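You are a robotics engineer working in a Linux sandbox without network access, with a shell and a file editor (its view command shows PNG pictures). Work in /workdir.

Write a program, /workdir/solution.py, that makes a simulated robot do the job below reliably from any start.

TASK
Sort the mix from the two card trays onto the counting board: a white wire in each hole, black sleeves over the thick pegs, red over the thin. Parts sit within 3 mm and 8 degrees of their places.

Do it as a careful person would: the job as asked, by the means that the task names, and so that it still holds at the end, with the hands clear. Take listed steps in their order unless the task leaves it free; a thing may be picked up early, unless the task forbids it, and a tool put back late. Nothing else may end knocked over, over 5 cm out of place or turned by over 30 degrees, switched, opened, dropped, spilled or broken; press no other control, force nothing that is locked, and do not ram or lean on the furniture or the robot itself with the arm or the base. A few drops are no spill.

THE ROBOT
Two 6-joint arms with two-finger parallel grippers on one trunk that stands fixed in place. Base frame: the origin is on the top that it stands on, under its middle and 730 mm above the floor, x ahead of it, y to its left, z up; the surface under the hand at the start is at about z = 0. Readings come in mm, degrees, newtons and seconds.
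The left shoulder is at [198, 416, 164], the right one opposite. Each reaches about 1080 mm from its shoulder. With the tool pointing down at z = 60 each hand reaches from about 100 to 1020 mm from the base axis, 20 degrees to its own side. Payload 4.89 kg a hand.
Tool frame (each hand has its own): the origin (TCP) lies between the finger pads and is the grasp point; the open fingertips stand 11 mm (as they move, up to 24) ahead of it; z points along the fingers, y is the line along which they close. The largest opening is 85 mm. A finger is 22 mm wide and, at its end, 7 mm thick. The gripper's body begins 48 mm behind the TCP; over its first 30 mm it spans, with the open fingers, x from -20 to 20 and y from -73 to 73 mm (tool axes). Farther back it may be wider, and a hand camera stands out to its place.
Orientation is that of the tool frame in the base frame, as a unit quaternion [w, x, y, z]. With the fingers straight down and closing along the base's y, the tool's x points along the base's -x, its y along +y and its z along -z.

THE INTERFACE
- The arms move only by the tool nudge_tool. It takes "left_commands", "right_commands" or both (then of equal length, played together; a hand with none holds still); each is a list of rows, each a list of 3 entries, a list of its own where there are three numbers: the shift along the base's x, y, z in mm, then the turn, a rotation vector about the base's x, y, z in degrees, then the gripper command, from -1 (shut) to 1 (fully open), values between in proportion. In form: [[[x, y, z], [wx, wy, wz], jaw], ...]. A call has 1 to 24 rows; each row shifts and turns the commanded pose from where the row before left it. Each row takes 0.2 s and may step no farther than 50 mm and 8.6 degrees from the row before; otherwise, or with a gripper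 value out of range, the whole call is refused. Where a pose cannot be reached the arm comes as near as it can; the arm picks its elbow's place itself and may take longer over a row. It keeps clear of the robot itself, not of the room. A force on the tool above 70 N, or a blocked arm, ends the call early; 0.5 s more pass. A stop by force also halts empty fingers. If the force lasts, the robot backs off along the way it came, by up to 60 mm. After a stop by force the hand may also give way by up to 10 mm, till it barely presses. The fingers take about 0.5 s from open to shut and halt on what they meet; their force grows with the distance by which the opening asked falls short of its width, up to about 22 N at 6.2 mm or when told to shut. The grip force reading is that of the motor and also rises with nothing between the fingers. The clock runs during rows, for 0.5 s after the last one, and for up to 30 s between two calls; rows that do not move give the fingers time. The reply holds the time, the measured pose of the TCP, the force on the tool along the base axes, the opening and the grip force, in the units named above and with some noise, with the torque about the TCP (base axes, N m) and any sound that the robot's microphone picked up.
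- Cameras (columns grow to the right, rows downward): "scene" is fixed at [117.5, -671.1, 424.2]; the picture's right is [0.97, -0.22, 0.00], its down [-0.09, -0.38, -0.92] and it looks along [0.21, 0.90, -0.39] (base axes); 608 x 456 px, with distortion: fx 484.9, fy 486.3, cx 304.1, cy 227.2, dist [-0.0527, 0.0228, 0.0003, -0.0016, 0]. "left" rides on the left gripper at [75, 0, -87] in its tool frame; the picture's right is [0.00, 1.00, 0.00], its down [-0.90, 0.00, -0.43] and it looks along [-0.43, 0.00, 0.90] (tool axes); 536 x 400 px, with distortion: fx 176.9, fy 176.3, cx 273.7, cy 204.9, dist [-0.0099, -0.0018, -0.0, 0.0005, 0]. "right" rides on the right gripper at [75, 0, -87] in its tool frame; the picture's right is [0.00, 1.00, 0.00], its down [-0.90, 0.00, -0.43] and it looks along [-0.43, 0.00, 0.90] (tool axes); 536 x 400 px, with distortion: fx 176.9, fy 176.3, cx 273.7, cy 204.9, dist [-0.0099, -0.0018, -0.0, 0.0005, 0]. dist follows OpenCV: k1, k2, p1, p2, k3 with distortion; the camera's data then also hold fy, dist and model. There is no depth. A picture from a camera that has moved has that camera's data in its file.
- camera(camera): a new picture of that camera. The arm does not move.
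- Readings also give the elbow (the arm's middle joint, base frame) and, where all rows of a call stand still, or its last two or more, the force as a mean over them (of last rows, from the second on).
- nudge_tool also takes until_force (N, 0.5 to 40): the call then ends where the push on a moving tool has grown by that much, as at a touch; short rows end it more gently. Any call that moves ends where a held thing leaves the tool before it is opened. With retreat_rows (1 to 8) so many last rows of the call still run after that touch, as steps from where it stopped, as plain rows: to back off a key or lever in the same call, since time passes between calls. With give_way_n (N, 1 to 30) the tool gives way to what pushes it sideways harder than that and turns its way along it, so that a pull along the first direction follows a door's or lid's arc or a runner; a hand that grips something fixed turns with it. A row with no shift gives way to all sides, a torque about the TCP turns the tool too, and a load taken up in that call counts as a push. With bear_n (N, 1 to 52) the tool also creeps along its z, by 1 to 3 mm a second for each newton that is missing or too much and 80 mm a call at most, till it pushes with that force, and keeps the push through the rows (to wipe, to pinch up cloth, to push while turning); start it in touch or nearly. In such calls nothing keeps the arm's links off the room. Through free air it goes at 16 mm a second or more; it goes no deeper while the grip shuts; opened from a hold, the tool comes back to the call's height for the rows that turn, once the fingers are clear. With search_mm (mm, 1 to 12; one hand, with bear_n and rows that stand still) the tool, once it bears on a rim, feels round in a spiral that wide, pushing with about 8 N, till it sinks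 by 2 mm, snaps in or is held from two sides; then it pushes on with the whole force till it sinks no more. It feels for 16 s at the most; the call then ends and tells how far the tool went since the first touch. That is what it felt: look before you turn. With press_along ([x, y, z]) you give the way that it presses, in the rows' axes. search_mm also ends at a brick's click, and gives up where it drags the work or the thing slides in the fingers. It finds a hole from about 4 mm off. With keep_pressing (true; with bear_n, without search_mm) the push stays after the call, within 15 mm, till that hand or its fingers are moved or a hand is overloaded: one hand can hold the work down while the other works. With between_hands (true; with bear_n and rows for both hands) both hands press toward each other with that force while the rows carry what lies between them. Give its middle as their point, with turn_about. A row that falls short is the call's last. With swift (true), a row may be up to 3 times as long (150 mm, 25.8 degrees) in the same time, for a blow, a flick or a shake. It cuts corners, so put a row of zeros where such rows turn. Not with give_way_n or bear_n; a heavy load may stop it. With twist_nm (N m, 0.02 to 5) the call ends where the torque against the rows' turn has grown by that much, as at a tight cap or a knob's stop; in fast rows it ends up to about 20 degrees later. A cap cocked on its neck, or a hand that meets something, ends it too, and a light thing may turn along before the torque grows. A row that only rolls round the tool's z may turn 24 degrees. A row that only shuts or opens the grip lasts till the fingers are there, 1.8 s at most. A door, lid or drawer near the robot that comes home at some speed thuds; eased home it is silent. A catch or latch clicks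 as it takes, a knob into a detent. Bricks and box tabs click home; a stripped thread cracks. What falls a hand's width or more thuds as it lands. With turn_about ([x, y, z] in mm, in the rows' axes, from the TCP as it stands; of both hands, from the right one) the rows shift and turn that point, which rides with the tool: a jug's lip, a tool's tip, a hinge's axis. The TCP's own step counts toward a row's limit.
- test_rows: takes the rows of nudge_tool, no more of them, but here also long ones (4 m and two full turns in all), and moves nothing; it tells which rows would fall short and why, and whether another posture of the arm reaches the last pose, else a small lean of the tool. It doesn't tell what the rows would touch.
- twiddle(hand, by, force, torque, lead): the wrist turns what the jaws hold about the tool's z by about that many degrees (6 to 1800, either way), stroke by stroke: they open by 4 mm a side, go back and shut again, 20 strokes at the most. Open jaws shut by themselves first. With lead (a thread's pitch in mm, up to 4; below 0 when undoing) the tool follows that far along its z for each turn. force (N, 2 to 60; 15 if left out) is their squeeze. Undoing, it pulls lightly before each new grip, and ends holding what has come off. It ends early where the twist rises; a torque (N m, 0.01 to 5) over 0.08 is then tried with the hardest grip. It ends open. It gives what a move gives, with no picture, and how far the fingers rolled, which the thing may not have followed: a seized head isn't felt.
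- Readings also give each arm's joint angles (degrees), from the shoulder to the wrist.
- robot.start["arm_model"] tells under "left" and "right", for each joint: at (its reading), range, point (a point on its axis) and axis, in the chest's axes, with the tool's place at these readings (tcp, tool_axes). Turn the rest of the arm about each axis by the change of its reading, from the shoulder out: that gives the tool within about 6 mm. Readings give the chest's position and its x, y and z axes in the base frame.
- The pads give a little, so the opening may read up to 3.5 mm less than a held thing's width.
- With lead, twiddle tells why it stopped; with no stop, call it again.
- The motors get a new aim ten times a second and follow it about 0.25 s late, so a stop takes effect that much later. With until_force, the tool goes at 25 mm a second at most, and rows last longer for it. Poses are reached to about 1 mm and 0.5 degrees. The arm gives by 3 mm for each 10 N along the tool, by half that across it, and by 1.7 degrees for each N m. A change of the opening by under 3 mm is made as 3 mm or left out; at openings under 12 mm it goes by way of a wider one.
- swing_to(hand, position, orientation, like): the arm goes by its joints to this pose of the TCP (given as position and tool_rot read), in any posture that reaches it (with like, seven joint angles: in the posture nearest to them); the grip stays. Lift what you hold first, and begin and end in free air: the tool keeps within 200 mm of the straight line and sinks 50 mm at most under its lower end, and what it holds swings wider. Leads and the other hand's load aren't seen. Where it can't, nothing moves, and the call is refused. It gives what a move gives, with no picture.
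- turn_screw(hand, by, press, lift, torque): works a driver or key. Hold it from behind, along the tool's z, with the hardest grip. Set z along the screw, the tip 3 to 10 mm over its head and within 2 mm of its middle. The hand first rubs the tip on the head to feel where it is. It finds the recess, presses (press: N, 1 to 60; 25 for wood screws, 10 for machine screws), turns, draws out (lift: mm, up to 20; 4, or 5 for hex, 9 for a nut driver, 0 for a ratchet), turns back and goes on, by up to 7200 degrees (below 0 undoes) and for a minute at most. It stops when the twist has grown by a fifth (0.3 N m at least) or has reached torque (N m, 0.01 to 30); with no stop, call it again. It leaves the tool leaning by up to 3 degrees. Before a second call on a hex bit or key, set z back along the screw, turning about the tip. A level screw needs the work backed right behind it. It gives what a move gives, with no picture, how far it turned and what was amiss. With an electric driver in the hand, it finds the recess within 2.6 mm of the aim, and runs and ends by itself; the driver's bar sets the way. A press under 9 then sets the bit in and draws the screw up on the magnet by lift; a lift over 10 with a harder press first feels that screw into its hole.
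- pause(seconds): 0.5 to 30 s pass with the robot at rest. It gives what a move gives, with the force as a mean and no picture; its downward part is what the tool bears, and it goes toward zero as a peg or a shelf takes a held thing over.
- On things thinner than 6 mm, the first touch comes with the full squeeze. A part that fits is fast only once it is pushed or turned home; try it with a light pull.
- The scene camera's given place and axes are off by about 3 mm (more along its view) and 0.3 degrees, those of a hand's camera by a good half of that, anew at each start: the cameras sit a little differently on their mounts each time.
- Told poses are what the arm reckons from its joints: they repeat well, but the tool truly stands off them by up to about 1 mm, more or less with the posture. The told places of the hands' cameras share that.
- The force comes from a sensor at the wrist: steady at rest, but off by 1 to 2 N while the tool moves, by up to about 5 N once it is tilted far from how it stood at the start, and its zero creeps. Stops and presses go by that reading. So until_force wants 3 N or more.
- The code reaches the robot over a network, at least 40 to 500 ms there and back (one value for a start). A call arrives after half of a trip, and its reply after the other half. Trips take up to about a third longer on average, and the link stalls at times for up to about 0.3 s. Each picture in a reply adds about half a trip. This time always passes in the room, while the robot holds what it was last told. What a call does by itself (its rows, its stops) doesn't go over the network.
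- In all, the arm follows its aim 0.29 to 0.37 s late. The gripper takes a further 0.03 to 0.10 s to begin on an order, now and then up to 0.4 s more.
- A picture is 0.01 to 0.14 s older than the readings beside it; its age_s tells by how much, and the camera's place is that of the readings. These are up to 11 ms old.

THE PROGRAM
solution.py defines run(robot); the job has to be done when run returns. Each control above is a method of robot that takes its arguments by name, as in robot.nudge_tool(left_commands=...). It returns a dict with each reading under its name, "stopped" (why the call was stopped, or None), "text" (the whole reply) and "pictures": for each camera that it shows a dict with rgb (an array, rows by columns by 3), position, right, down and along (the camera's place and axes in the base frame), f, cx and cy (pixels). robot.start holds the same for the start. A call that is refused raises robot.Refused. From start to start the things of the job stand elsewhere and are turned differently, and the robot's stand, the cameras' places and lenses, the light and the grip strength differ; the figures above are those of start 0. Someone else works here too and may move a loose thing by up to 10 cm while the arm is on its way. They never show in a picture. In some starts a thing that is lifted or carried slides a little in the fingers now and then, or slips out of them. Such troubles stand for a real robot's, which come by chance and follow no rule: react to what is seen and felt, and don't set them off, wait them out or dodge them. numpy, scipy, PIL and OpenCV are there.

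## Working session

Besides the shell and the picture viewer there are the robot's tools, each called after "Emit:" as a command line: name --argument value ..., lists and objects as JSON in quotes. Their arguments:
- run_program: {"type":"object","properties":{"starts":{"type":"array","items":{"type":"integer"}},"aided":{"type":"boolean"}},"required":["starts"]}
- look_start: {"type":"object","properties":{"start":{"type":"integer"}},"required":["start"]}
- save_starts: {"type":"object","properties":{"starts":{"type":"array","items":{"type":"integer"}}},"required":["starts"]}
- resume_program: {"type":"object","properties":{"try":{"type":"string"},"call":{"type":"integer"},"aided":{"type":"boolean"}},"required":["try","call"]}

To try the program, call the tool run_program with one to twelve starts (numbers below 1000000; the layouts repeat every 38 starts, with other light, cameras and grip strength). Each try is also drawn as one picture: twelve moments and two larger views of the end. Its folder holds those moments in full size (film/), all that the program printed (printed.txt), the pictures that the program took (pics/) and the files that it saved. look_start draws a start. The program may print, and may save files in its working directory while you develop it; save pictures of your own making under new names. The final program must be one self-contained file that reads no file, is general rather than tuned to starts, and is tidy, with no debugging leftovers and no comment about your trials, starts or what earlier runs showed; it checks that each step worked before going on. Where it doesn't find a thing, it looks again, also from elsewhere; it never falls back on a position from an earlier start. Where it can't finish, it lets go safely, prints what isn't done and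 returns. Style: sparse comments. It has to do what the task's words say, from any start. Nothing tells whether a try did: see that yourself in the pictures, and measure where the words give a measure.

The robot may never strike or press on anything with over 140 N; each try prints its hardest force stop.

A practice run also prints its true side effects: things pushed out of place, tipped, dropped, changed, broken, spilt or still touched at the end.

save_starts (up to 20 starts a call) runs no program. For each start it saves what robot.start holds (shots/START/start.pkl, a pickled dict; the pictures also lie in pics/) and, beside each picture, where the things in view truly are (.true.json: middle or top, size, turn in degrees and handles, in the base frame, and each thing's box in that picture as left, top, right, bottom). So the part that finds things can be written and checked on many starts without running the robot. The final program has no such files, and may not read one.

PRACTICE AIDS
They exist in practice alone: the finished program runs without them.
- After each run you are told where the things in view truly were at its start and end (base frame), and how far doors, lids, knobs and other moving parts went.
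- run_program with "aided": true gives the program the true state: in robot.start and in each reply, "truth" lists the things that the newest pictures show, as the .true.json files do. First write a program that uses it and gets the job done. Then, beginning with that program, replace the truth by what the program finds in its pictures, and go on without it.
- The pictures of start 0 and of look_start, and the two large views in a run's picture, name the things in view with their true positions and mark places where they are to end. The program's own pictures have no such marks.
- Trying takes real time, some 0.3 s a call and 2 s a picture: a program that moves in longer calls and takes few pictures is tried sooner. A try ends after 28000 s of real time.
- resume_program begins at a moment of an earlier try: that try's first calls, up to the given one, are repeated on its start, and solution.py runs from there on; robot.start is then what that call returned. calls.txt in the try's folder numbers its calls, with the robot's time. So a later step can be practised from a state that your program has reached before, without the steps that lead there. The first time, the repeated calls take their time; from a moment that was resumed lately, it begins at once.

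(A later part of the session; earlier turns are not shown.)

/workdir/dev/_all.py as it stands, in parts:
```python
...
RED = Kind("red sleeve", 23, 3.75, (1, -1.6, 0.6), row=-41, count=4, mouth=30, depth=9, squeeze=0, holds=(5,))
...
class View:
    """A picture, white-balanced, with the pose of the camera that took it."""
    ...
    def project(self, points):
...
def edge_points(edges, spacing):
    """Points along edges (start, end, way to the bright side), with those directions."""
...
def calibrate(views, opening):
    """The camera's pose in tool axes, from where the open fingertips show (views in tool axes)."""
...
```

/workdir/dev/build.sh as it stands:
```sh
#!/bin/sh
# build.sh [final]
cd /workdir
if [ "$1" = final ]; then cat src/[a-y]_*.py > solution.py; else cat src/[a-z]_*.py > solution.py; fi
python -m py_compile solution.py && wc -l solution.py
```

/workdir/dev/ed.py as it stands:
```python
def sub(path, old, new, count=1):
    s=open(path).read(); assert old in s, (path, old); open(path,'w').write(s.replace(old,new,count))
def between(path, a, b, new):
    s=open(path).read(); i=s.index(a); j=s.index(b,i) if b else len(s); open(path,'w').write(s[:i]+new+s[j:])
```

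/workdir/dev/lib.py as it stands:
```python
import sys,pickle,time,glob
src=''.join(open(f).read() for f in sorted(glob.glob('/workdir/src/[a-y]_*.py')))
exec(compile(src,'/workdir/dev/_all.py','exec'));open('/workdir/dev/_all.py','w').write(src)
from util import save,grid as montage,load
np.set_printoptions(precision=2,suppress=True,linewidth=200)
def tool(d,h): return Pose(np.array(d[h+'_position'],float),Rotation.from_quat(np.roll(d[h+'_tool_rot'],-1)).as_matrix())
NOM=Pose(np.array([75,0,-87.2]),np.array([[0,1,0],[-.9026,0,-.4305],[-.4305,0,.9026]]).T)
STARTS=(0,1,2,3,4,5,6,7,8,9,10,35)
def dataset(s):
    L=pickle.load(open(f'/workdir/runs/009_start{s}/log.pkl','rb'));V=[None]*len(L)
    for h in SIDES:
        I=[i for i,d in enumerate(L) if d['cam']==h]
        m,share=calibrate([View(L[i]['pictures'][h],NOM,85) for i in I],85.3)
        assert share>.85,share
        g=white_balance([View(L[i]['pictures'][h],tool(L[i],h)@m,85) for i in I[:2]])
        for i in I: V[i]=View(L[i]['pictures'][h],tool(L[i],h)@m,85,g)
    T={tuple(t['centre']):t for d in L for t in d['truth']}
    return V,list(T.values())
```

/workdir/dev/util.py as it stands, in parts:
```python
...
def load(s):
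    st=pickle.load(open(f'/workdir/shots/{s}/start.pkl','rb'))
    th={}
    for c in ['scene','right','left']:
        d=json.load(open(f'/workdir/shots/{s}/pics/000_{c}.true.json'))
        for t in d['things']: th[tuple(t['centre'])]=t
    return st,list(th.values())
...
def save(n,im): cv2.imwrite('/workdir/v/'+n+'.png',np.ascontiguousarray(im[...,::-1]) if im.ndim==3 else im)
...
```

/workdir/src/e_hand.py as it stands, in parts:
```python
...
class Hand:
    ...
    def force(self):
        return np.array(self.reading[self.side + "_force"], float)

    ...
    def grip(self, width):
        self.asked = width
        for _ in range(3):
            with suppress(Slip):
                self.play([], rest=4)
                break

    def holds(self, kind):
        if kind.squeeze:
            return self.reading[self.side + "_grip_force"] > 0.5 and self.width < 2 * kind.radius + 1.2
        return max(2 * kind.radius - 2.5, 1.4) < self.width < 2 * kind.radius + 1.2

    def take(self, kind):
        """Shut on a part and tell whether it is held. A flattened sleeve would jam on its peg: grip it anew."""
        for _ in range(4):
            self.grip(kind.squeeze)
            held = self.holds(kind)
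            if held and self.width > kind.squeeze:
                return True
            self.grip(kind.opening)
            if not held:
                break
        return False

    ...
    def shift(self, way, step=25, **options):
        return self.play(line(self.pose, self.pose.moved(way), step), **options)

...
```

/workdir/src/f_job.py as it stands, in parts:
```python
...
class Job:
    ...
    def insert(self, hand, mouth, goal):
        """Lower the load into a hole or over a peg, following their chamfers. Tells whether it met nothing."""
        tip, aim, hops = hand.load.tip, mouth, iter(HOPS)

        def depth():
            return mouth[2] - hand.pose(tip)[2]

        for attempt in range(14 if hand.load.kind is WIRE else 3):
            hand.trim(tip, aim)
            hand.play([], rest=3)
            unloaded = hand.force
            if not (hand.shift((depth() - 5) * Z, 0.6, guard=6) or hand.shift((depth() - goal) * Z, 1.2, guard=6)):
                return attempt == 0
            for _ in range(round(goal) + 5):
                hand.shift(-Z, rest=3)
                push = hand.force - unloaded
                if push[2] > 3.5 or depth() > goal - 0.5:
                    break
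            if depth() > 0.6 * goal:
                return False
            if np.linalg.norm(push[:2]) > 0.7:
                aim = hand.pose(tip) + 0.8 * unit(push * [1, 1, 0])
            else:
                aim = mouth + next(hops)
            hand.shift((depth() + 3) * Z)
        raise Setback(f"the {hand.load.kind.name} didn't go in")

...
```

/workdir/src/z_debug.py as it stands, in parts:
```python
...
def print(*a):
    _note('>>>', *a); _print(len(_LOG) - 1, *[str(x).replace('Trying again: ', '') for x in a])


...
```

```bash
cd /workdir; PYTHONPATH=dev python - <<'E'
from ed import *
sub('src/e_hand.py','''        """Shut on a part and tell whether it is held. A flattened sleeve would jam on its peg: grip it anew."""
        for _ in range(4):
            self.grip(kind.squeeze)
            held = self.holds(kind)
            if held and self.width > kind.squeeze:
                return True
''','''        """Shut on a part and tell whether it is held. A flattened or wedged sleeve is gripped anew."""
        for attempt in range(6):
            unloaded = self.force[2]
            self.grip(kind.squeeze)
            held = self.holds(kind)
            wedged = kind is RED and self.force[2] - unloaded > 0.7 + attempt
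            if held and self.width > kind.squeeze and not wedged:
                return True
''')
sub('src/f_job.py','hand.shift((depth() + 3) * Z)','hand.shift((max(depth(), 0) + 3.5) * Z)')
E
sleep 420; cat /tmp/t9a.txt /tmp/t9b.txt
```

```text
0 2  48
1 2  43
2 2  48
3 2  43
4 2  44
5 2  45
6 2 b[118, -118]r-12=>[94, -171](5s) 60
7 2  43
8 2  49
9 2  49
19 2  53
20 2  40
21 2  44
22 2  49
23 2  45
24 2  46
25 2  48
26 2  46
27 2  42
28 2  48
```

```bash
cd /workdir; sh dev/build.sh; sleep 100; cat /tmp/t9a.txt /tmp/t9b.txt | tail -8; (cd dev; nohup python t9.py "list(range(12,19))" > /tmp/t9c.txt 2>&1 &); (cd dev; nohup python t9.py "list(range(31,38))" > /tmp/t9d.txt 2>&1 &)
```

```text
1711 solution.py
22 2  49
23 2  45
24 2  46
25 2  48
26 2  46
27 2  42
28 2  48
29 2  63
```

Emit:
run_program --starts '[9,10,11,12,13,14,15,16,17,18,20,21]' --aided true

```text
start 9: the program ran to its end; ended at 864 s after 404 calls; force stops 0; side effects: none; picture: runs/024_start9/film.png
truly, at the start (base frame, mm): white wire offcut middle [466.0, 598.0, 13.0], turned 165.0 degrees; black rubber sleeve middle [528.0, 581.0, 10.0], turned -176.0 degrees; red plastic sleeve middle [512.0, 519.0, 8.0], turned -176.0 degrees; white wire offcut middle [444.0, 538.0, 13.0], turned -18.0 degrees; black rubber sleeve middle [490.0, 455.0, 10.0], turned -176.0 degrees; black rubber sleeve middle [393.0, 589.0, 10.0], turned -176.0 degrees; white wire offcut middle [429.0, 473.0, 13.0], turned 164.0 degrees; red plastic sleeve middle [369.0, 514.0, 8.0], turned -176.0 degrees; red plastic sleeve middle [260.0, 3.0, 8.0], turned -12.0 degrees; white wire offcut middle [315.0, -35.0, 13.0], turned -12.0 degrees; black rubber sleeve middle [360.0, -88.0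, 10.0], turned -12.0 degrees; black rubber sleeve middle [224.0, -55.0, 10.0], turned -12.0 degrees; white wire offcut middle [282.0, -93.0, 13.0], turned 148.0 degrees; red plastic sleeve middle [320.0, -155.0, 8.0], turned -12.0 degrees; white wire offcut middle [247.0, -144.0, 13.0], turned -30.0 degrees; black rubber sleeve middle [190.0, -114.0, 10.0], turned -12.0 degrees
truly, at the end (base frame, mm): white wire offcut middle [437.0, 305.0, 43.0], turned -86.0 degrees; black rubber sleeve middle [383.0, 221.0, 29.0], turned 33.0 degrees; red plastic sleeve middle [333.0, 221.0, 26.0], turned 23.0 degrees; white wire offcut middle [438.0, 221.0, 43.0], turned 20.0 degrees; black rubber sleeve middle [383.0, 263.0, 29.0], turned -74.0 degrees; black rubber sleeve middle [383.0, 305.0, 29.0], turned -103.0 degrees; white wire offcut middle [436.0, 263.0, 43.0], turned -97.0 degrees; red plastic sleeve middle [333.0, 179.0, 26.0], turned 15.0 degrees; red plastic sleeve middle [333.0, 263.0, 26.0], turned -106.0 degrees; white wire offcut middle [437.0, 95.0, 43.0], turned 69.0 degrees; black rubber sleeve middle [383.0, 179.0, 29.0], turned 79.0 degrees; black rubber sleeve middle [383.0, 137.0, 29.0], turned 77.0 degrees; white wire offcut middle [437.0, 179.0, 43.0], turned 6.0 degrees; red plastic sleeve middle [333.0, 137.0, 26.0], turned 93.0 degrees; white wire offcut middle [437.0, 138.0, 43.0], turned 0.0 degrees; black rubber sleeve middle [383.0, 95.0, 29.0], turned 70.0 degrees
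283 the fingers missed the black sleeve.
404 All parts are in place.
404 real 675 cpu 76

start 10: the program ran to its end; ended at 770 s after 401 calls; force stops 0; side effects: none; picture: runs/024_start10/film.png
truly, at the start (base frame, mm): white wire offcut middle [287.0, 585.0, 13.0], turned -167.0 degrees; black rubber sleeve middle [351.0, 600.0, 10.0], turned -148.0 degrees; red plastic sleeve middle [365.0, 538.0, 8.0], turned -148.0 degrees; white wire offcut middle [297.0, 522.0, 13.0], turned 10.0 degrees; black rubber sleeve middle [376.0, 470.0, 10.0], turned -148.0 degrees; black rubber sleeve middle [228.0, 543.0, 10.0], turned -148.0 degrees; white wire offcut middle [314.0, 458.0, 13.0], turned -168.0 degrees; red plastic sleeve middle [242.0, 466.0, 8.0], turned -148.0 degrees; red plastic sleeve middle [293.0, -16.0, 8.0], turned 5.0 degrees; white wire offcut middle [357.0, -35.0, 13.0], turned 6.0 degrees; black rubber sleeve middle [416.0, -71.0, 10.0], turned 6.0 degrees; black rubber sleeve middle [277.0, -82.0, 10.0], turned 6.0 degrees; white wire offcut middle [343.0, -99.0, 13.0], turned 166.0 degrees; red plastic sleeve middle [399.0, -148.0, 8.0], turned 6.0 degrees; white wire offcut middle [326.0, -159.0, 13.0], turned -12.0 degrees; black rubber sleeve middle [262.0, -148.0, 10.0], turned 6.0 degrees
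truly, at the end (base frame, mm): white wire offcut middle [437.0, 305.0, 43.0], turned -85.0 degrees; black rubber sleeve middle [383.0, 263.0, 29.0], turned -103.0 degrees; red plastic sleeve middle [333.0, 263.0, 26.0], turned -83.0 degrees; white wire offcut middle [436.0, 221.0, 43.0], turned 21.0 degrees; black rubber sleeve middle [383.0, 221.0, 29.0], turned 45.0 degrees; black rubber sleeve middle [383.0, 305.0, 29.0], turned -76.0 degrees; white wire offcut middle [437.0, 264.0, 43.0], turned -97.0 degrees; red plastic sleeve middle [333.0, 221.0, 26.0], turned 26.0 degrees; red plastic sleeve middle [333.0, 179.0, 26.0], turned 68.0 degrees; white wire offcut middle [437.0, 95.0, 43.0], turned 70.0 degrees; black rubber sleeve middle [383.0, 179.0, 29.0], turned -102.0 degrees; black rubber sleeve middle [383.0, 137.0, 29.0], turned 74.0 degrees; white wire offcut middle [437.0, 136.0, 43.0], turned 0.0 degrees; red plastic sleeve middle [333.0, 137.0, 26.0], turned 87.0 degrees; white wire offcut middle [437.0, 179.0, 43.0], turned 5.0 degrees; black rubber sleeve middle [383.0, 95.0, 29.0], turned 75.0 degrees
401 All parts are in place.
401 real 649 cpu 72

start 11: the program ran to its end; ended at 831 s after 405 calls; force stops 0; side effects: none; picture: runs/024_start11/film.png
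truly, at the start (base frame, mm): white wire offcut middle [329.0, 580.0, 13.0], turned -164.0 degrees; black rubber sleeve middle [391.0, 599.0, 10.0], turned -145.0 degrees; red plastic sleeve middle [410.0, 537.0, 8.0], turned -145.0 degrees; white wire offcut middle [342.0, 518.0, 13.0], turned 14.0 degrees; black rubber sleeve middle [425.0, 471.0, 10.0], turned -145.0 degrees; black rubber sleeve middle [272.0, 535.0, 10.0], turned -145.0 degrees; white wire offcut middle [363.0, 455.0, 13.0], turned -164.0 degrees; red plastic sleeve middle [290.0, 459.0, 8.0], turned -145.0 degrees; red plastic sleeve middle [287.0, -32.0, 8.0], turned -11.0 degrees; white wire offcut middle [342.0, -68.0, 13.0], turned -10.0 degrees; black rubber sleeve middle [389.0, -119.0, 10.0], turned -11.0 degrees; black rubber sleeve middle [252.0, -90.0, 10.0], turned -11.0 degrees; white wire offcut middle [311.0, -126.0, 13.0], turned 149.0 degrees; red plastic sleeve middle [351.0, -188.0, 8.0], turned -11.0 degrees; white wire offcut middle [278.0, -179.0, 13.0], turned -28.0 degrees; black rubber sleeve middle [220.0, -150.0, 10.0], turned -11.0 degrees
truly, at the end (base frame, mm): white wire offcut middle [437.0, 305.0, 43.0], turned -85.0 degrees; black rubber sleeve middle [383.0, 263.0, 29.0], turned -84.0 degrees; red plastic sleeve middle [333.0, 263.0, 26.0], turned -100.0 degrees; white wire offcut middle [437.0, 263.0, 43.0], turned -96.0 degrees; black rubber sleeve middle [383.0, 221.0, 29.0], turned 16.0 degrees; black rubber sleeve middle [383.0, 305.0, 29.0], turned -74.0 degrees; white wire offcut middle [437.0, 221.0, 43.0], turned 20.0 degrees; red plastic sleeve middle [333.0, 221.0, 26.0], turned 54.0 degrees; red plastic sleeve middle [333.0, 179.0, 26.0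], turned 82.0 degrees; white wire offcut middle [436.0, 136.0, 43.0], turned 0.0 degrees; black rubber sleeve middle [383.0, 179.0, 29.0], turned 78.0 degrees; black rubber sleeve middle [383.0, 137.0, 29.0], turned 79.0 degrees; white wire offcut middle [437.0, 180.0, 43.0], turned 4.0 degrees; red plastic sleeve middle [333.0, 137.0, 26.0], turned 92.0 degrees; white wire offcut middle [437.0, 95.0, 43.0], turned 69.0 degrees; black rubber sleeve middle [383.0, 95.0, 29.0], turned 76.0 degrees
195 no room to take the black sleeve.
271 no room to take the black sleeve.
405 All parts are in place.
405 real 717 cpu 85

start 12: the program ran to its end; ended at 772 s after 397 calls; force stops 0; side effects: none; picture: runs/024_start12/film.png
truly, at the start (base frame, mm): white wire offcut middle [315.0, 613.0, 13.0], turned -163.0 degrees; black rubber sleeve middle [377.0, 632.0, 10.0], turned -144.0 degrees; red plastic sleeve middle [396.0, 571.0, 8.0], turned -144.0 degrees; white wire offcut middle [329.0, 550.0, 13.0], turned 14.0 degrees; black rubber sleeve middle [412.0, 504.0, 10.0], turned -144.0 degrees; black rubber sleeve middle [258.0, 567.0, 10.0], turned -144.0 degrees; white wire offcut middle [350.0, 488.0, 13.0], turned -164.0 degrees; red plastic sleeve middle [278.0, 491.0, 8.0], turned -144.0 degrees; red plastic sleeve middle [352.0, -70.0, 8.0], turned 19.0 degrees; white wire offcut middle [419.0, -74.0, 13.0], turned 19.0 degrees; black rubber sleeve middle [485.0, -96.0, 10.0], turned 19.0 degrees; black rubber sleeve middle [352.0, -138.0, 10.0], turned 19.0 degrees; white wire offcut middle [421.0, -140.0, 13.0], turned 179.0 degrees; red plastic sleeve middle [486.0, -174.0, 8.0], turned 19.0 degrees; white wire offcut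 middle [418.0, -202.0, 13.0], turned 2.0 degrees; black rubber sleeve middle [353.0, -206.0, 10.0], turned 19.0 degrees
truly, at the end (base frame, mm): white wire offcut middle [437.0, 263.0, 43.0], turned -95.0 degrees; black rubber sleeve middle [383.0, 221.0, 29.0], turned 26.0 degrees; red plastic sleeve middle [333.0, 263.0, 26.0], turned -82.0 degrees; white wire offcut middle [437.0, 304.0, 43.0], turned -84.0 degrees; black rubber sleeve middle [383.0, 263.0, 29.0], turned -103.0 degrees; black rubber sleeve middle [383.0, 305.0, 29.0], turned -113.0 degrees; white wire offcut middle [438.0, 220.0, 43.0], turned 22.0 degrees; red plastic sleeve middle [333.0, 221.0, 26.0], turned 23.0 degrees; red plastic sleeve middle [333.0, 179.0, 26.0], turned 76.0 degrees; white wire offcut middle [437.0, 95.0, 43.0], turned 70.0 degrees; black rubber sleeve middle [383.0, 137.0, 29.0], turned 76.0 degrees; black rubber sleeve middle [383.0, 179.0, 29.0], turned 74.0 degrees; white wire offcut middle [437.0, 179.0, 43.0], turned 4.0 degrees; red plastic sleeve middle [333.0, 137.0, 26.0], turned 84.0 degrees; white wire offcut middle [437.0, 137.0, 43.0], turned 0.0 degrees; black rubber sleeve middle [383.0, 95.0, 29.0], turned 78.0 degrees
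397 All parts are in place.
397 real 672 cpu 73

start 13: the program ran to its end; ended at 783 s after 392 calls; force stops 0; side effects: none; picture: runs/024_start13/film.png
truly, at the start (base frame, mm): white wire offcut middle [383.0, 596.0, 13.0], turned 161.0 degrees; black rubber sleeve middle [444.0, 574.0, 10.0], turned 180.0 degrees; red plastic sleeve middle [423.0, 514.0, 8.0], turned 180.0 degrees; white wire offcut middle [357.0, 537.0, 13.0], turned -22.0 degrees; black rubber sleeve middle [397.0, 451.0, 10.0], turned 180.0 degrees; black rubber sleeve middle [309.0, 591.0, 10.0], turned 180.0 degrees; white wire offcut middle [337.0, 474.0, 13.0], turned 160.0 degrees; red plastic sleeve middle [281.0, 519.0, 8.0], turned 180.0 degrees; red plastic sleeve middle [289.0, -115.0, 8.0], turned 41.0 degrees; white wire offcut middle [352.0, -94.0, 13.0], turned 41.0 degrees; black rubber sleeve middle [422.0, -90.0, 10.0], turned 41.0 degrees; black rubber sleeve middle [314.0, -178.0, 10.0], turned 41.0 degrees; white wire offcut middle [378.0, -154.0, 13.0], turned -159.0 degrees; red plastic sleeve middle [451.0, -162.0, 8.0], turned 41.0 degrees; white wire offcut middle [399.0, -213.0, 13.0], turned 23.0 degrees; black rubber sleeve middle [340.0, -241.0, 10.0], turned 41.0 degrees
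truly, at the end (base frame, mm): white wire offcut middle [437.0, 305.0, 43.0], turned -84.0 degrees; black rubber sleeve middle [383.0, 221.0, 29.0], turned 17.0 degrees; red plastic sleeve middle [333.0, 137.0, 26.0], turned 84.0 degrees; white wire offcut middle [437.0, 264.0, 43.0], turned -95.0 degrees; black rubber sleeve middle [383.0, 263.0, 29.0], turned -73.0 degrees; black rubber sleeve middle [383.0, 305.0, 29.0], turned -71.0 degrees; white wire offcut middle [438.0, 222.0, 43.0], turned 21.0 degrees; red plastic sleeve middle [333.0, 221.0, 26.0], turned 36.0 degrees; red plastic sleeve middle [333.0, 263.0, 26.0], turned 99.0 degrees; white wire offcut middle [437.0, 95.0, 43.0], turned 70.0 degrees; black rubber sleeve middle [383.0, 179.0, 29.0], turned 71.0 degrees; black rubber sleeve middle [383.0, 137.0, 29.0], turned 76.0 degrees; white wire offcut middle [436.0, 136.0, 43.0], turned 74.0 degrees; red plastic sleeve middle [333.0, 179.0, 26.0], turned 83.0 degrees; white wire offcut middle [438.0, 179.0, 43.0], turned 5.0 degrees; black rubber sleeve middle [383.0, 95.0, 29.0], turned 8.0 degrees
392 All parts are in place.
392 real 691 cpu 70

start 14: the program ran to its end; ended at 885 s after 404 calls; force stops 0; side effects: none; picture: runs/024_start14/film.png
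truly, at the start (base frame, mm): white wire offcut middle [283.0, 543.0, 13.0], turned -177.0 degrees; black rubber sleeve middle [348.0, 546.0, 10.0], turned -158.0 degrees; red plastic sleeve middle [352.0, 483.0, 8.0], turned -158.0 degrees; white wire offcut middle [282.0, 479.0, 13.0], turned 0.0 degrees; black rubber sleeve middle [351.0, 415.0, 10.0], turned -158.0 degrees; black rubber sleeve middle [217.0, 512.0, 10.0], turned -158.0 degrees; white wire offcut middle [287.0, 413.0, 13.0], turned -178.0 degrees; red plastic sleeve middle [218.0, 434.0, 8.0], turned -158.0 degrees; red plastic sleeve middle [191.0, -107.0, 8.0], turned 41.0 degrees; white wire offcut middle [253.0, -85.0, 13.0], turned 42.0 degrees; black rubber sleeve middle [323.0, -80.0, 10.0], turned 42.0 degrees; black rubber sleeve middle [216.0, -170.0, 10.0], turned 42.0 degrees; white wire offcut middle [281.0, -146.0, 13.0], turned -158.0 degrees; red plastic sleeve middle [354.0, -152.0, 8.0], turned 42.0 degrees; white wire offcut middle [302.0, -204.0, 13.0], turned 24.0 degrees; black rubber sleeve middle [243.0, -233.0, 10.0], turned 41.0 degrees
truly, at the end (base frame, mm): 
404 All parts are in place.
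404 real 704 cpu 71

start 15: the program ran to its end; ended at 40 s after 26 calls; force stops 0; side effects: none; picture: runs/024_start15/film.png
truly, at the start (base frame, mm): white wire offcut middle [376.0, 603.0, 13.0], turned -156.0 degrees; black rubber sleeve middle [435.0, 630.0, 10.0], turned -137.0 degrees; red plastic sleeve middle [461.0, 571.0, 8.0], turned -137.0 degrees; white wire offcut middle [397.0, 543.0, 13.0], turned 21.0 degrees; black rubber sleeve middle [486.0, 508.0, 10.0], turned -137.0 degrees; black rubber sleeve middle [325.0, 550.0, 10.0], turned -137.0 degrees; white wire offcut middle [426.0, 483.0, 13.0], turned -157.0 degrees; red plastic sleeve middle [354.0, 477.0, 8.0], turned -137.0 degrees; red plastic sleeve middle [186.0, -58.0, 8.0], turned 35.0 degrees; white wire offcut middle [251.0, -43.0, 13.0], turned 36.0 degrees; black rubber sleeve middle [320.0, -45.0, 10.0], turned 35.0 degrees; black rubber sleeve middle [205.0, -123.0, 10.0], turned 36.0 degrees; white wire offcut middle [271.0, -105.0, 13.0], turned -164.0 degrees; red plastic sleeve middle [343.0, -119.0, 8.0], turned 36.0 degrees; white wire offcut middle [286.0, -166.0, 13.0], turned 18.0 degrees; black rubber sleeve middle [225.0, -188.0, 10.0], turned 35.0 degrees
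truly, at the end (base frame, mm): white wire offcut middle [376.0, 603.0, 13.0], turned -156.0 degrees; black rubber sleeve middle [435.0, 630.0, 10.0], turned -137.0 degrees; white wire offcut middle [397.0, 543.0, 13.0], turned 21.0 degrees; black rubber sleeve middle [486.0, 508.0, 10.0], turned -137.0 degrees; black rubber sleeve middle [325.0, 550.0, 10.0], turned -137.0 degrees; white wire offcut middle [426.0, 483.0, 13.0], turned -157.0 degrees; red plastic sleeve middle [354.0, 477.0, 8.0], turned -137.0 degrees; red plastic sleeve middle [186.0, -58.0, 8.0], turned 35.0 degrees; white wire offcut middle [251.0, -43.0, 13.0], turned 36.0 degrees; black rubber sleeve middle [320.0, -45.0, 10.0], turned 35.0 degrees; black rubber sleeve middle [205.0, -123.0, 10.0], turned 36.0 degrees; white wire offcut middle [271.0, -105.0, 13.0], turned -164.0 degrees; red plastic sleeve middle [343.0, -119.0, 8.0], turned 36.0 degrees; white wire offcut middle [286.0, -166.0, 13.0], turned 18.0 degrees; black rubber sleeve middle [225.0, -188.0, 10.0], turned 35.0 degrees; card tray middle [400.0, 542.0, 10.0], turned -68.0 degrees
8 Looking again: the fingertips weren't found in the pictures.
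16 Looking again: the fingertips weren't found in the pictures.
24 Looking again: the fingertips weren't found in the pictures.
24 Giving up: the work wasn't found.
26 Not done: 6 x white wire, 6 x black sleeve, 4 x red sleeve not in place.
26 real 27 cpu 2

start 16: the program ran to its end; ended at 785 s after 376 calls; force stops 0; side effects: none; picture: runs/024_start16/film.png
truly, at the start (base frame, mm): white wire offcut middle [278.0, 597.0, 13.0], turned -170.0 degrees; black rubber sleeve middle [342.0, 608.0, 10.0], turned -151.0 degrees; red plastic sleeve middle [353.0, 545.0, 8.0], turned -151.0 degrees; white wire offcut middle [284.0, 533.0, 13.0], turned 7.0 degrees; black rubber sleeve middle [361.0, 478.0, 10.0], turned -151.0 degrees; black rubber sleeve middle [216.0, 558.0, 10.0], turned -151.0 degrees; white wire offcut middle [298.0, 469.0, 13.0], turned -171.0 degrees; red plastic sleeve middle [226.0, 480.0, 8.0], turned -151.0 degrees; red plastic sleeve middle [248.0, 8.0, 8.0], turned -6.0 degrees; white wire offcut middle [306.0, -23.0, 13.0], turned -6.0 degrees; black rubber sleeve middle [356.0, -71.0, 10.0], turned -6.0 degrees; black rubber sleeve middle [218.0, -53.0, 10.0], turned -6.0 degrees; white wire offcut middle [280.0, -84.0, 13.0], turned 154.0 degrees; red plastic sleeve middle [324.0, -142.0, 8.0], turned -6.0 degrees; white wire offcut middle [251.0, -139.0, 13.0], turned -23.0 degrees; black rubber sleeve middle [190.0, -115.0, 10.0], turned -6.0 degrees
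truly, at the end (base frame, mm): white wire offcut middle [437.0, 263.0, 43.0], turned -95.0 degrees; black rubber sleeve middle [383.0, 221.0, 29.0], turned 17.0 degrees; red plastic sleeve middle [333.0, 220.0, 26.0], turned -78.0 degrees; white wire offcut middle [437.0, 305.0, 43.0], turned -84.0 degrees; black rubber sleeve middle [383.0, 263.0, 29.0], turned -72.0 degrees; black rubber sleeve middle [383.0, 305.0, 29.0], turned -108.0 degrees; white wire offcut middle [436.0, 221.0, 43.0], turned 21.0 degrees; red plastic sleeve middle [333.0, 179.0, 26.0], turned 32.0 degrees; red plastic sleeve middle [333.0, 263.0, 26.0], turned -89.0 degrees; white wire offcut middle [436.0, 94.0, 43.0], turned 69.0 degrees; black rubber sleeve middle [383.0, 179.0, 29.0], turned 68.0 degrees; black rubber sleeve middle [383.0, 137.0, 29.0], turned 81.0 degrees; white wire offcut middle [437.0, 179.0, 43.0], turned 5.0 degrees; red plastic sleeve middle [333.0, 136.0, 26.0], turned 91.0 degrees; white wire offcut middle [437.0, 137.0, 43.0], turned 0.0 degrees; black rubber sleeve middle [383.0, 95.0, 29.0], turned 68.0 degrees
376 All parts are in place.
376 real 681 cpu 73

start 17: the program ran to its end; ended at 905 s after 409 calls; force stops 0; side effects: none; picture: runs/024_start17/film.png
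truly, at the start (base frame, mm): white wire offcut middle [331.0, 618.0, 13.0], turned -149.0 degrees; black rubber sleeve middle [387.0, 651.0, 10.0], turned -130.0 degrees; red plastic sleeve middle [420.0, 596.0, 8.0], turned -131.0 degrees; white wire offcut middle [359.0, 560.0, 13.0], turned 28.0 degrees; black rubber sleeve middle [451.0, 535.0, 10.0], turned -131.0 degrees; black rubber sleeve middle [287.0, 559.0, 10.0], turned -131.0 degrees; white wire offcut middle [395.0, 504.0, 13.0], turned -150.0 degrees; red plastic sleeve middle [324.0, 490.0, 8.0], turned -130.0 degrees; red plastic sleeve middle [231.0, -52.0, 8.0], turned 30.0 degrees; white wire offcut middle [297.0, -44.0, 13.0], turned 30.0 degrees; black rubber sleeve middle [366.0, -53.0, 10.0], turned 30.0 degrees; black rubber sleeve middle [243.0, -119.0, 10.0], turned 30.0 degrees; white wire offcut middle [311.0, -109.0, 13.0], turned -170.0 degrees; red plastic sleeve middle [381.0, -130.0, 8.0], turned 30.0 degrees; white wire offcut middle [320.0, -170.0, 13.0], turned 12.0 degrees; black rubber sleeve middle [257.0, -186.0, 10.0], turned 30.0 degrees
truly, at the end (base frame, mm): 
409 All parts are in place.
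409 real 721 cpu 74

start 18: the program ran to its end; ended at 795 s after 377 calls; force stops 0; side effects: none; picture: runs/024_start18/film.png
truly, at the start (base frame, mm): white wire offcut middle [329.0, 607.0, 13.0], turned 167.0 degrees; black rubber sleeve middle [392.0, 592.0, 10.0], turned -174.0 degrees; red plastic sleeve middle [378.0, 530.0, 8.0], turned -174.0 degrees; white wire offcut middle [310.0, 546.0, 13.0], turned -16.0 degrees; black rubber sleeve middle [359.0, 465.0, 10.0], turned -174.0 degrees; black rubber sleeve middle [257.0, 595.0, 10.0], turned -174.0 degrees; white wire offcut middle [297.0, 481.0, 13.0], turned 166.0 degrees; red plastic sleeve middle [236.0, 520.0, 8.0], turned -174.0 degrees; red plastic sleeve middle [269.0, -62.0, 8.0], turned 22.0 degrees; white wire offcut middle [335.0, -62.0, 13.0], turned 23.0 degrees; black rubber sleeve middle [403.0, -80.0, 10.0], turned 22.0 degrees; black rubber sleeve middle [272.0, -130.0, 10.0], turned 22.0 degrees; white wire offcut middle [341.0, -128.0, 13.0], turned -177.0 degrees; red plastic sleeve middle [408.0, -158.0, 8.0], turned 23.0 degrees; white wire offcut middle [342.0, -190.0, 13.0], turned 5.0 degrees; black rubber sleeve middle [278.0, -198.0, 10.0], turned 22.0 degrees
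truly, at the end (base frame, mm): 
377 All parts are in place.
377 real 653 cpu 68

start 20: the program ran to its end; ended at 791 s after 398 calls; force stops 0; side effects: none; picture: runs/024_start20/film.png
truly, at the start (base frame, mm): white wire offcut middle [289.0, 599.0, 13.0], turned 177.0 degrees; black rubber sleeve middle [354.0, 596.0, 10.0], turned -164.0 degrees; red plastic sleeve middle [351.0, 532.0, 8.0], turned -164.0 degrees; white wire offcut middle [281.0, 536.0, 13.0], turned -5.0 degrees; black rubber sleeve middle [343.0, 465.0, 10.0], turned -164.0 degrees; black rubber sleeve middle [219.0, 574.0, 10.0], turned -164.0 degrees; white wire offcut middle [280.0, 469.0, 13.0], turned 177.0 degrees; red plastic sleeve middle [213.0, 497.0, 8.0], turned -164.0 degrees; red plastic sleeve middle [247.0, -6.0, 8.0], turned 16.0 degrees; white wire offcut middle [313.0, -14.0, 13.0], turned 16.0 degrees; black rubber sleeve middle [378.0, -39.0, 10.0], turned 16.0 degrees; black rubber sleeve middle [243.0, -74.0, 10.0], turned 16.0 degrees; white wire offcut middle [311.0, -80.0, 13.0], turned 176.0 degrees; red plastic sleeve middle [375.0, -117.0, 8.0], turned 16.0 degrees; white wire offcut middle [305.0, -142.0, 13.0], turned -1.0 degrees; black rubber sleeve middle [240.0, -142.0, 10.0], turned 16.0 degrees
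truly, at the end (base frame, mm): white wire offcut middle [437.0, 305.0, 43.0], turned -85.0 degrees; black rubber sleeve middle [384.0, 221.0, 29.0], turned 46.0 degrees; red plastic sleeve middle [333.0, 262.0, 26.0], turned -71.0 degrees; black rubber sleeve middle [383.0, 263.0, 29.0], turned -73.0 degrees; black rubber sleeve middle [383.0, 305.0, 29.0], turned -73.0 degrees; white wire offcut middle [438.0, 262.0, 43.0], turned -96.0 degrees; red plastic sleeve middle [333.0, 221.0, 26.0], turned -24.0 degrees; red plastic sleeve middle [333.0, 137.0, 26.0], turned 84.0 degrees; white wire offcut middle [437.0, 95.0, 43.0], turned 69.0 degrees; black rubber sleeve middle [383.0, 178.0, 29.0], turned 70.0 degrees; black rubber sleeve middle [383.0, 137.0, 29.0], turned 75.0 degrees; red plastic sleeve middle [333.0, 179.0, 26.0], turned 67.0 degrees; white wire offcut middle [437.0, 137.0, 43.0], turned 73.0 degrees; black rubber sleeve middle [383.0, 95.0, 29.0], turned 78.0 degrees; card tray middle [284.0, 533.0, 10.0], turned -94.0 degrees
398 All parts are in place.
398 real 664 cpu 67

start 21: the program ran to its end; ended at 815 s after 405 calls; force stops 0; side effects: none; picture: runs/024_start21/film.png
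truly, at the start (base frame, mm): white wire offcut middle [305.0, 613.0, 13.0], turned 174.0 degrees; black rubber sleeve middle [370.0, 606.0, 10.0], turned -167.0 degrees; red plastic sleeve middle [363.0, 543.0, 8.0], turned -167.0 degrees; white wire offcut middle [293.0, 550.0, 13.0], turned -9.0 degrees; black rubber sleeve middle [351.0, 476.0, 10.0], turned -167.0 degrees; black rubber sleeve middle [235.0, 593.0, 10.0], turned -167.0 degrees; white wire offcut middle [288.0, 485.0, 13.0], turned 173.0 degrees; red plastic sleeve middle [223.0, 516.0, 8.0], turned -167.0 degrees; red plastic sleeve middle [168.0, -74.0, 8.0], turned 55.0 degrees; white wire offcut middle [224.0, -38.0, 13.0], turned 55.0 degrees; black rubber sleeve middle [290.0, -17.0, 10.0], turned 55.0 degrees; black rubber sleeve middle [207.0, -129.0, 10.0], turned 55.0 degrees; white wire offcut middle [264.0, -90.0, 13.0], turned -145.0 degrees; red plastic sleeve middle [337.0, -80.0, 8.0], turned 55.0 degrees; white wire offcut middle [298.0, -142.0, 13.0], turned 38.0 degrees; black rubber sleeve middle [248.0, -184.0, 10.0], turned 55.0 degrees
truly, at the end (base frame, mm): white wire offcut middle [437.0, 305.0, 43.0], turned -85.0 degrees; black rubber sleeve middle [383.0, 263.0, 29.0], turned -76.0 degrees; red plastic sleeve middle [333.0, 263.0, 26.0], turned -52.0 degrees; white wire offcut middle [437.0, 221.0, 43.0], turned 20.0 degrees; black rubber sleeve middle [383.0, 221.0, 29.0], turned 34.0 degrees; black rubber sleeve middle [383.0, 305.0, 29.0], turned -89.0 degrees; white wire offcut middle [437.0, 263.0, 43.0], turned -95.0 degrees; red plastic sleeve middle [333.0, 221.0, 26.0], turned 157.0 degrees; red plastic sleeve middle [333.0, 179.0, 26.0], turned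 73.0 degrees; white wire offcut middle [437.0, 95.0, 43.0], turned 70.0 degrees; black rubber sleeve middle [383.0, 95.0, 29.0], turned 70.0 degrees; black rubber sleeve middle [383.0, 179.0, 29.0], turned 74.0 degrees; white wire offcut middle [436.0, 179.0, 43.0], turned 106.0 degrees; red plastic sleeve middle [333.0, 137.0, 26.0], turned 91.0 degrees; white wire offcut middle [437.0, 137.0, 43.0], turned 75.0 degrees; black rubber sleeve middle [383.0, 137.0, 29.0], turned 78.0 degrees
405 All parts are in place.
405 real 675 cpu 70
```

```bash
cd /workdir/dev; ls ../runs/024_start15/pics | head; cat util.py; python - <<'E'
from lib import *
import json
from PIL import Image
L,V=pickle.load(open('/workdir/runs/024_start15/log.pkl','rb'))
print([(i,n,kw.get('camera'),o['left_gripper_width']) for i,(n,kw,o,st) in enumerate(L[:10]) if kw])
f=sorted(glob.glob('/workdir/runs/024_start15/pics/*left.png'))
print(f[:5]);print(open(f[1][:-3]+'json').read()[:900])
ims=[np.array(Image.open(x).convert('RGB')) for x in f[1:4]]
ims=[cv2.resize(im[170:320,150:400],None,fx=3,fy=3,interpolation=cv2.INTER_CUBIC) for im in ims]+[cv2.resize(ims[1],(750,450))]
save(np.vstack([np.hstack(ims[:2]),np.hstack(ims[2:])]),'c15')
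L,V=pickle.load(open('/workdir/runs/024_start9/log.pkl','rb'))
print([(i,o['left_gripper_width'],o['left_grip_force'],o['right_gripper_width'],o['right_grip_force']) for i,(n,kw,o,st) in enumerate(L) if 270<i<284])
E
cat /tmp/t9c.txt /tmp/t9d.txt
```

```text
000_left.json
000_left.png
000_right.json
000_right.png
000_scene.json
000_scene.png
005_left.json
005_left.png
007_left.json
007_left.png
import json,pickle,numpy as np,cv2
def load(s):
    st=pickle.load(open(f'/workdir/shots/{s}/start.pkl','rb'))
    th={}
    for c in ['scene','right','left']:
        d=json.load(open(f'/workdir/shots/{s}/pics/000_{c}.true.json'))
        for t in d['things']: th[tuple(t['centre'])]=t
    return st,list(th.values())
def proj(p,P):
    P=np.asarray(P,float)
    R=np.array([p['right'],p['down'],p['along']])
    c=(P-np.array(p['position']))@R.T
    z=np.where(c[...,2]>1,c[...,2],np.nan)
    x=c[...,0]/z;y=c[...,1]/z
    k1,k2,p1,p2,k3=p['dist'];r2=x*x+y*y
    r2=np.where(r2>4.5,np.nan,r2)
    g=1+k1*r2+k2*r2**2+k3*r2**3
    xd=x*g+2*p1*x*y+p2*(r2+2*x*x);yd=y*g+p1*(r2+2*y*y)+2*p2*x*y
    return np.stack([p['f']*xd+p['cx'],p['fy']*yd+p['cy']],-1)
def top(p,x0,x1,y0,y1,z,res):
    xs=np.arange(x1,x0,-res);ys=np.arange(y1,y0,-res)
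    X,Y=np.meshgrid(xs,ys,indexing='ij')
    uv=np.nan_to_num(proj(p,np.stack([X,Y,np.full_like(X,z,dtype=float)],-1)),nan=-10).astype(np.float32)
    return cv2.remap(p['rgb'],uv[...,0],uv[...,1],cv2.INTER_CUBIC)
def save(n,im): cv2.imwrite('/workdir/v/'+n+'.png',np.ascontiguousarray(im[...,::-1]) if im.ndim==3 else im)
def grid(ims,n):
    h=max(i.shape[0] for i in ims);w=max(i.shape[1] for i in ims)
    ims=[np.pad(i,((0,h-i.shape[0]),(0,w-i.shape[1]),(0,0))) for i in ims]
    while len(ims)%n: ims.append(np.zeros_like(ims[0]))
    return np.vstack([np.hstack(ims[i:i+n]) for i in range(0,len(ims),n)])
12 2  148
13 2  122
14 2  133
15 2  115
16 2  103
17 2  129
18 2  54
31 2  131
32 2  123
33 2  128
34 2  104
35 2 b[138, -83]r-12=>[100, -128](10s) 123
36 2  123
37 2  60Traceback (most recent call last):
  File "<stdin>", line 5, in <module>
KeyError: 'left_gripper_width'
```

View /workdir/v/c15.png

```text
The path /workdir/v/c15.png does not exist. Please provide a valid path.
```

```bash
cd /workdir/dev; python - <<'E'
from lib import *
import json
from PIL import Image
L,V=pickle.load(open('/workdir/runs/024_start15/log.pkl','rb'))
print([(i,n,kw.get('camera'),o.get('left_gripper_width')) for i,(n,kw,o,st) in enumerate(L[:10]) if kw])
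f=sorted(glob.glob('/workdir/runs/024_start15/pics/*left.png'))
print(f[:5]);print(open(f[1][:-3]+'json').read()[:900])
ims=[np.array(Image.open(x).convert('RGB')) for x in f[1:4]]
ims=[cv2.resize(im[170:320,150:400],None,fx=3,fy=3,interpolation=cv2.INTER_CUBIC) for im in ims]+[cv2.resize(ims[1],(750,450))]
save(np.vstack([np.hstack(ims[:2]),np.hstack(ims[2:])]),'c15')
L,V=pickle.load(open('/workdir/runs/024_start9/log.pkl','rb'))
print([(i,o['left_gripper_width'],o['left_grip_force'],o['right_gripper_width'],o['right_grip_force']) for i,(n,kw,o,st) in enumerate(L) if 268<i<284 and n=='nudge_tool'])
E
```

```text
[(1, 'nudge_tool', None, 85.3), (2, 'nudge_tool', None, 85.3), (3, 'nudge_tool', None, 85.3), (4, 'camera', 'left', None), (5, 'nudge_tool', None, 85.3), (6, 'camera', 'left', None), (7, 'nudge_tool', None, 85.3), (8, 'camera', 'left', None), (9, 'nudge_tool', None, 85.3)]
['/workdir/runs/024_start15/pics/000_left.png', '/workdir/runs/024_start15/pics/005_left.png', '/workdir/runs/024_start15/pics/007_left.png', '/workdir/runs/024_start15/pics/009_left.png', '/workdir/runs/024_start15/pics/014_left.png']
{"position": [271.5, 360.3, 486.0], "right": [-0.0002, 1.0, 0.0004], "down": [0.9026, 0.0, 0.4304], "along": [0.4304, 0.0004, -0.9026], "f": 176.9, "cx": 273.7, "cy": 204.9, "fy": 176.3, "dist": [-0.0099, -0.0018, -0.0, 0.0005, 0], "model": "radial", "age_s": 0.095}Traceback (most recent call last):
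  File "<stdin>", line 10, in <module>
  File "/workdir/dev/util.py", line 25, in save
    def save(n,im): cv2.imwrite('/workdir/v/'+n+'.png',np.ascontiguousarray(im[...,::-1]) if im.ndim==3 else im)
                                ~~~~~~~~~~~~~^~
numpy._core._exceptions._UFuncNoLoopError: ufunc 'add' did not contain a loop with signature matching types (dtype('<U11'), dtype('uint8')) -> None
```

View /workdir/v/c15.png

```text
The path /workdir/v/c15.png does not exist. Please provide a valid path.
```

```bash
cd /workdir/dev; python - <<'E'
from lib import *
import json
from PIL import Image
f=sorted(glob.glob('/workdir/runs/024_start15/pics/*left.png'))
ims=[np.array(Image.open(x).convert('RGB')) for x in f[1:4]]
pics=[dict(json.load(open(x[:-3]+'json')),rgb=im) for x,im in zip(f[1:4],ims)]
m,share=calibrate([View(p,NOM,85) for p in pics],85.3);print(m.p,share)
near, far, edges = 8.9, -10.5, []
for s in (-1, 1):
    y = s * 85.3 / 2
    edges += [((near, y + s, 0), (near, y + 6 * s, 0), Z), ((near, y, 0), (far, y, 0), Z),((far, y, 0), (far, y, -14), -s * Y)]
px=View(pics[0],m,85).project(edge_points(edges,1.5)[0]+11*Z)
out=[cv2.resize(im[200:300,160:390],None,fx=3,fy=3,interpolation=cv2.INTER_CUBIC) for im in ims]
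for p in px: cv2.circle(out[1],tuple(np.round((p-[160,200]+.5)*3-.5).astype(int).tolist()),1,(0,255,0),-1)
save('c15',montage(out+[ims[1]],2))
L,V=pickle.load(open('/workdir/runs/024_start9/log.pkl','rb'))
print([(i,o['left_gripper_width'],o['left_grip_force'],o['right_gripper_width'],o['right_grip_force']) for i,(n,kw,o,st) in enumerate(L) if 268<i<284 and n=='nudge_tool'])
E
```

```text
[ 75.9   -2.92 -82.83] 0.9861111111111112
[(269, 20.4, 0.3, 20.1, 0.1), (270, 20.4, 0.1, 20.1, 0.1), (271, 20.4, 0.1, 20.1, 0.1), (272, 9.5, 6.2, 20.1, 0.1), (273, 20.4, 0.1, 20.1, 0.0), (274, 9.2, 6.8, 20.1, 0.0), (275, 20.1, 0.1, 20.1, 0.0), (276, 9.5, 6.2, 20.1, 0.1), (277, 20.4, 0.1, 20.1, 0.0), (278, 9.5, 6.5, 20.1, 0.1), (279, 20.1, 0.1, 20.1, 0.1), (280, 9.5, 7.3, 20.1, 0.0), (281, 20.1, 0.1, 20.1, 0.0), (282, 9.5, 7.8, 20.1, 0.0), (283, 20.1, 0.1, 20.1, 0.1)]
```

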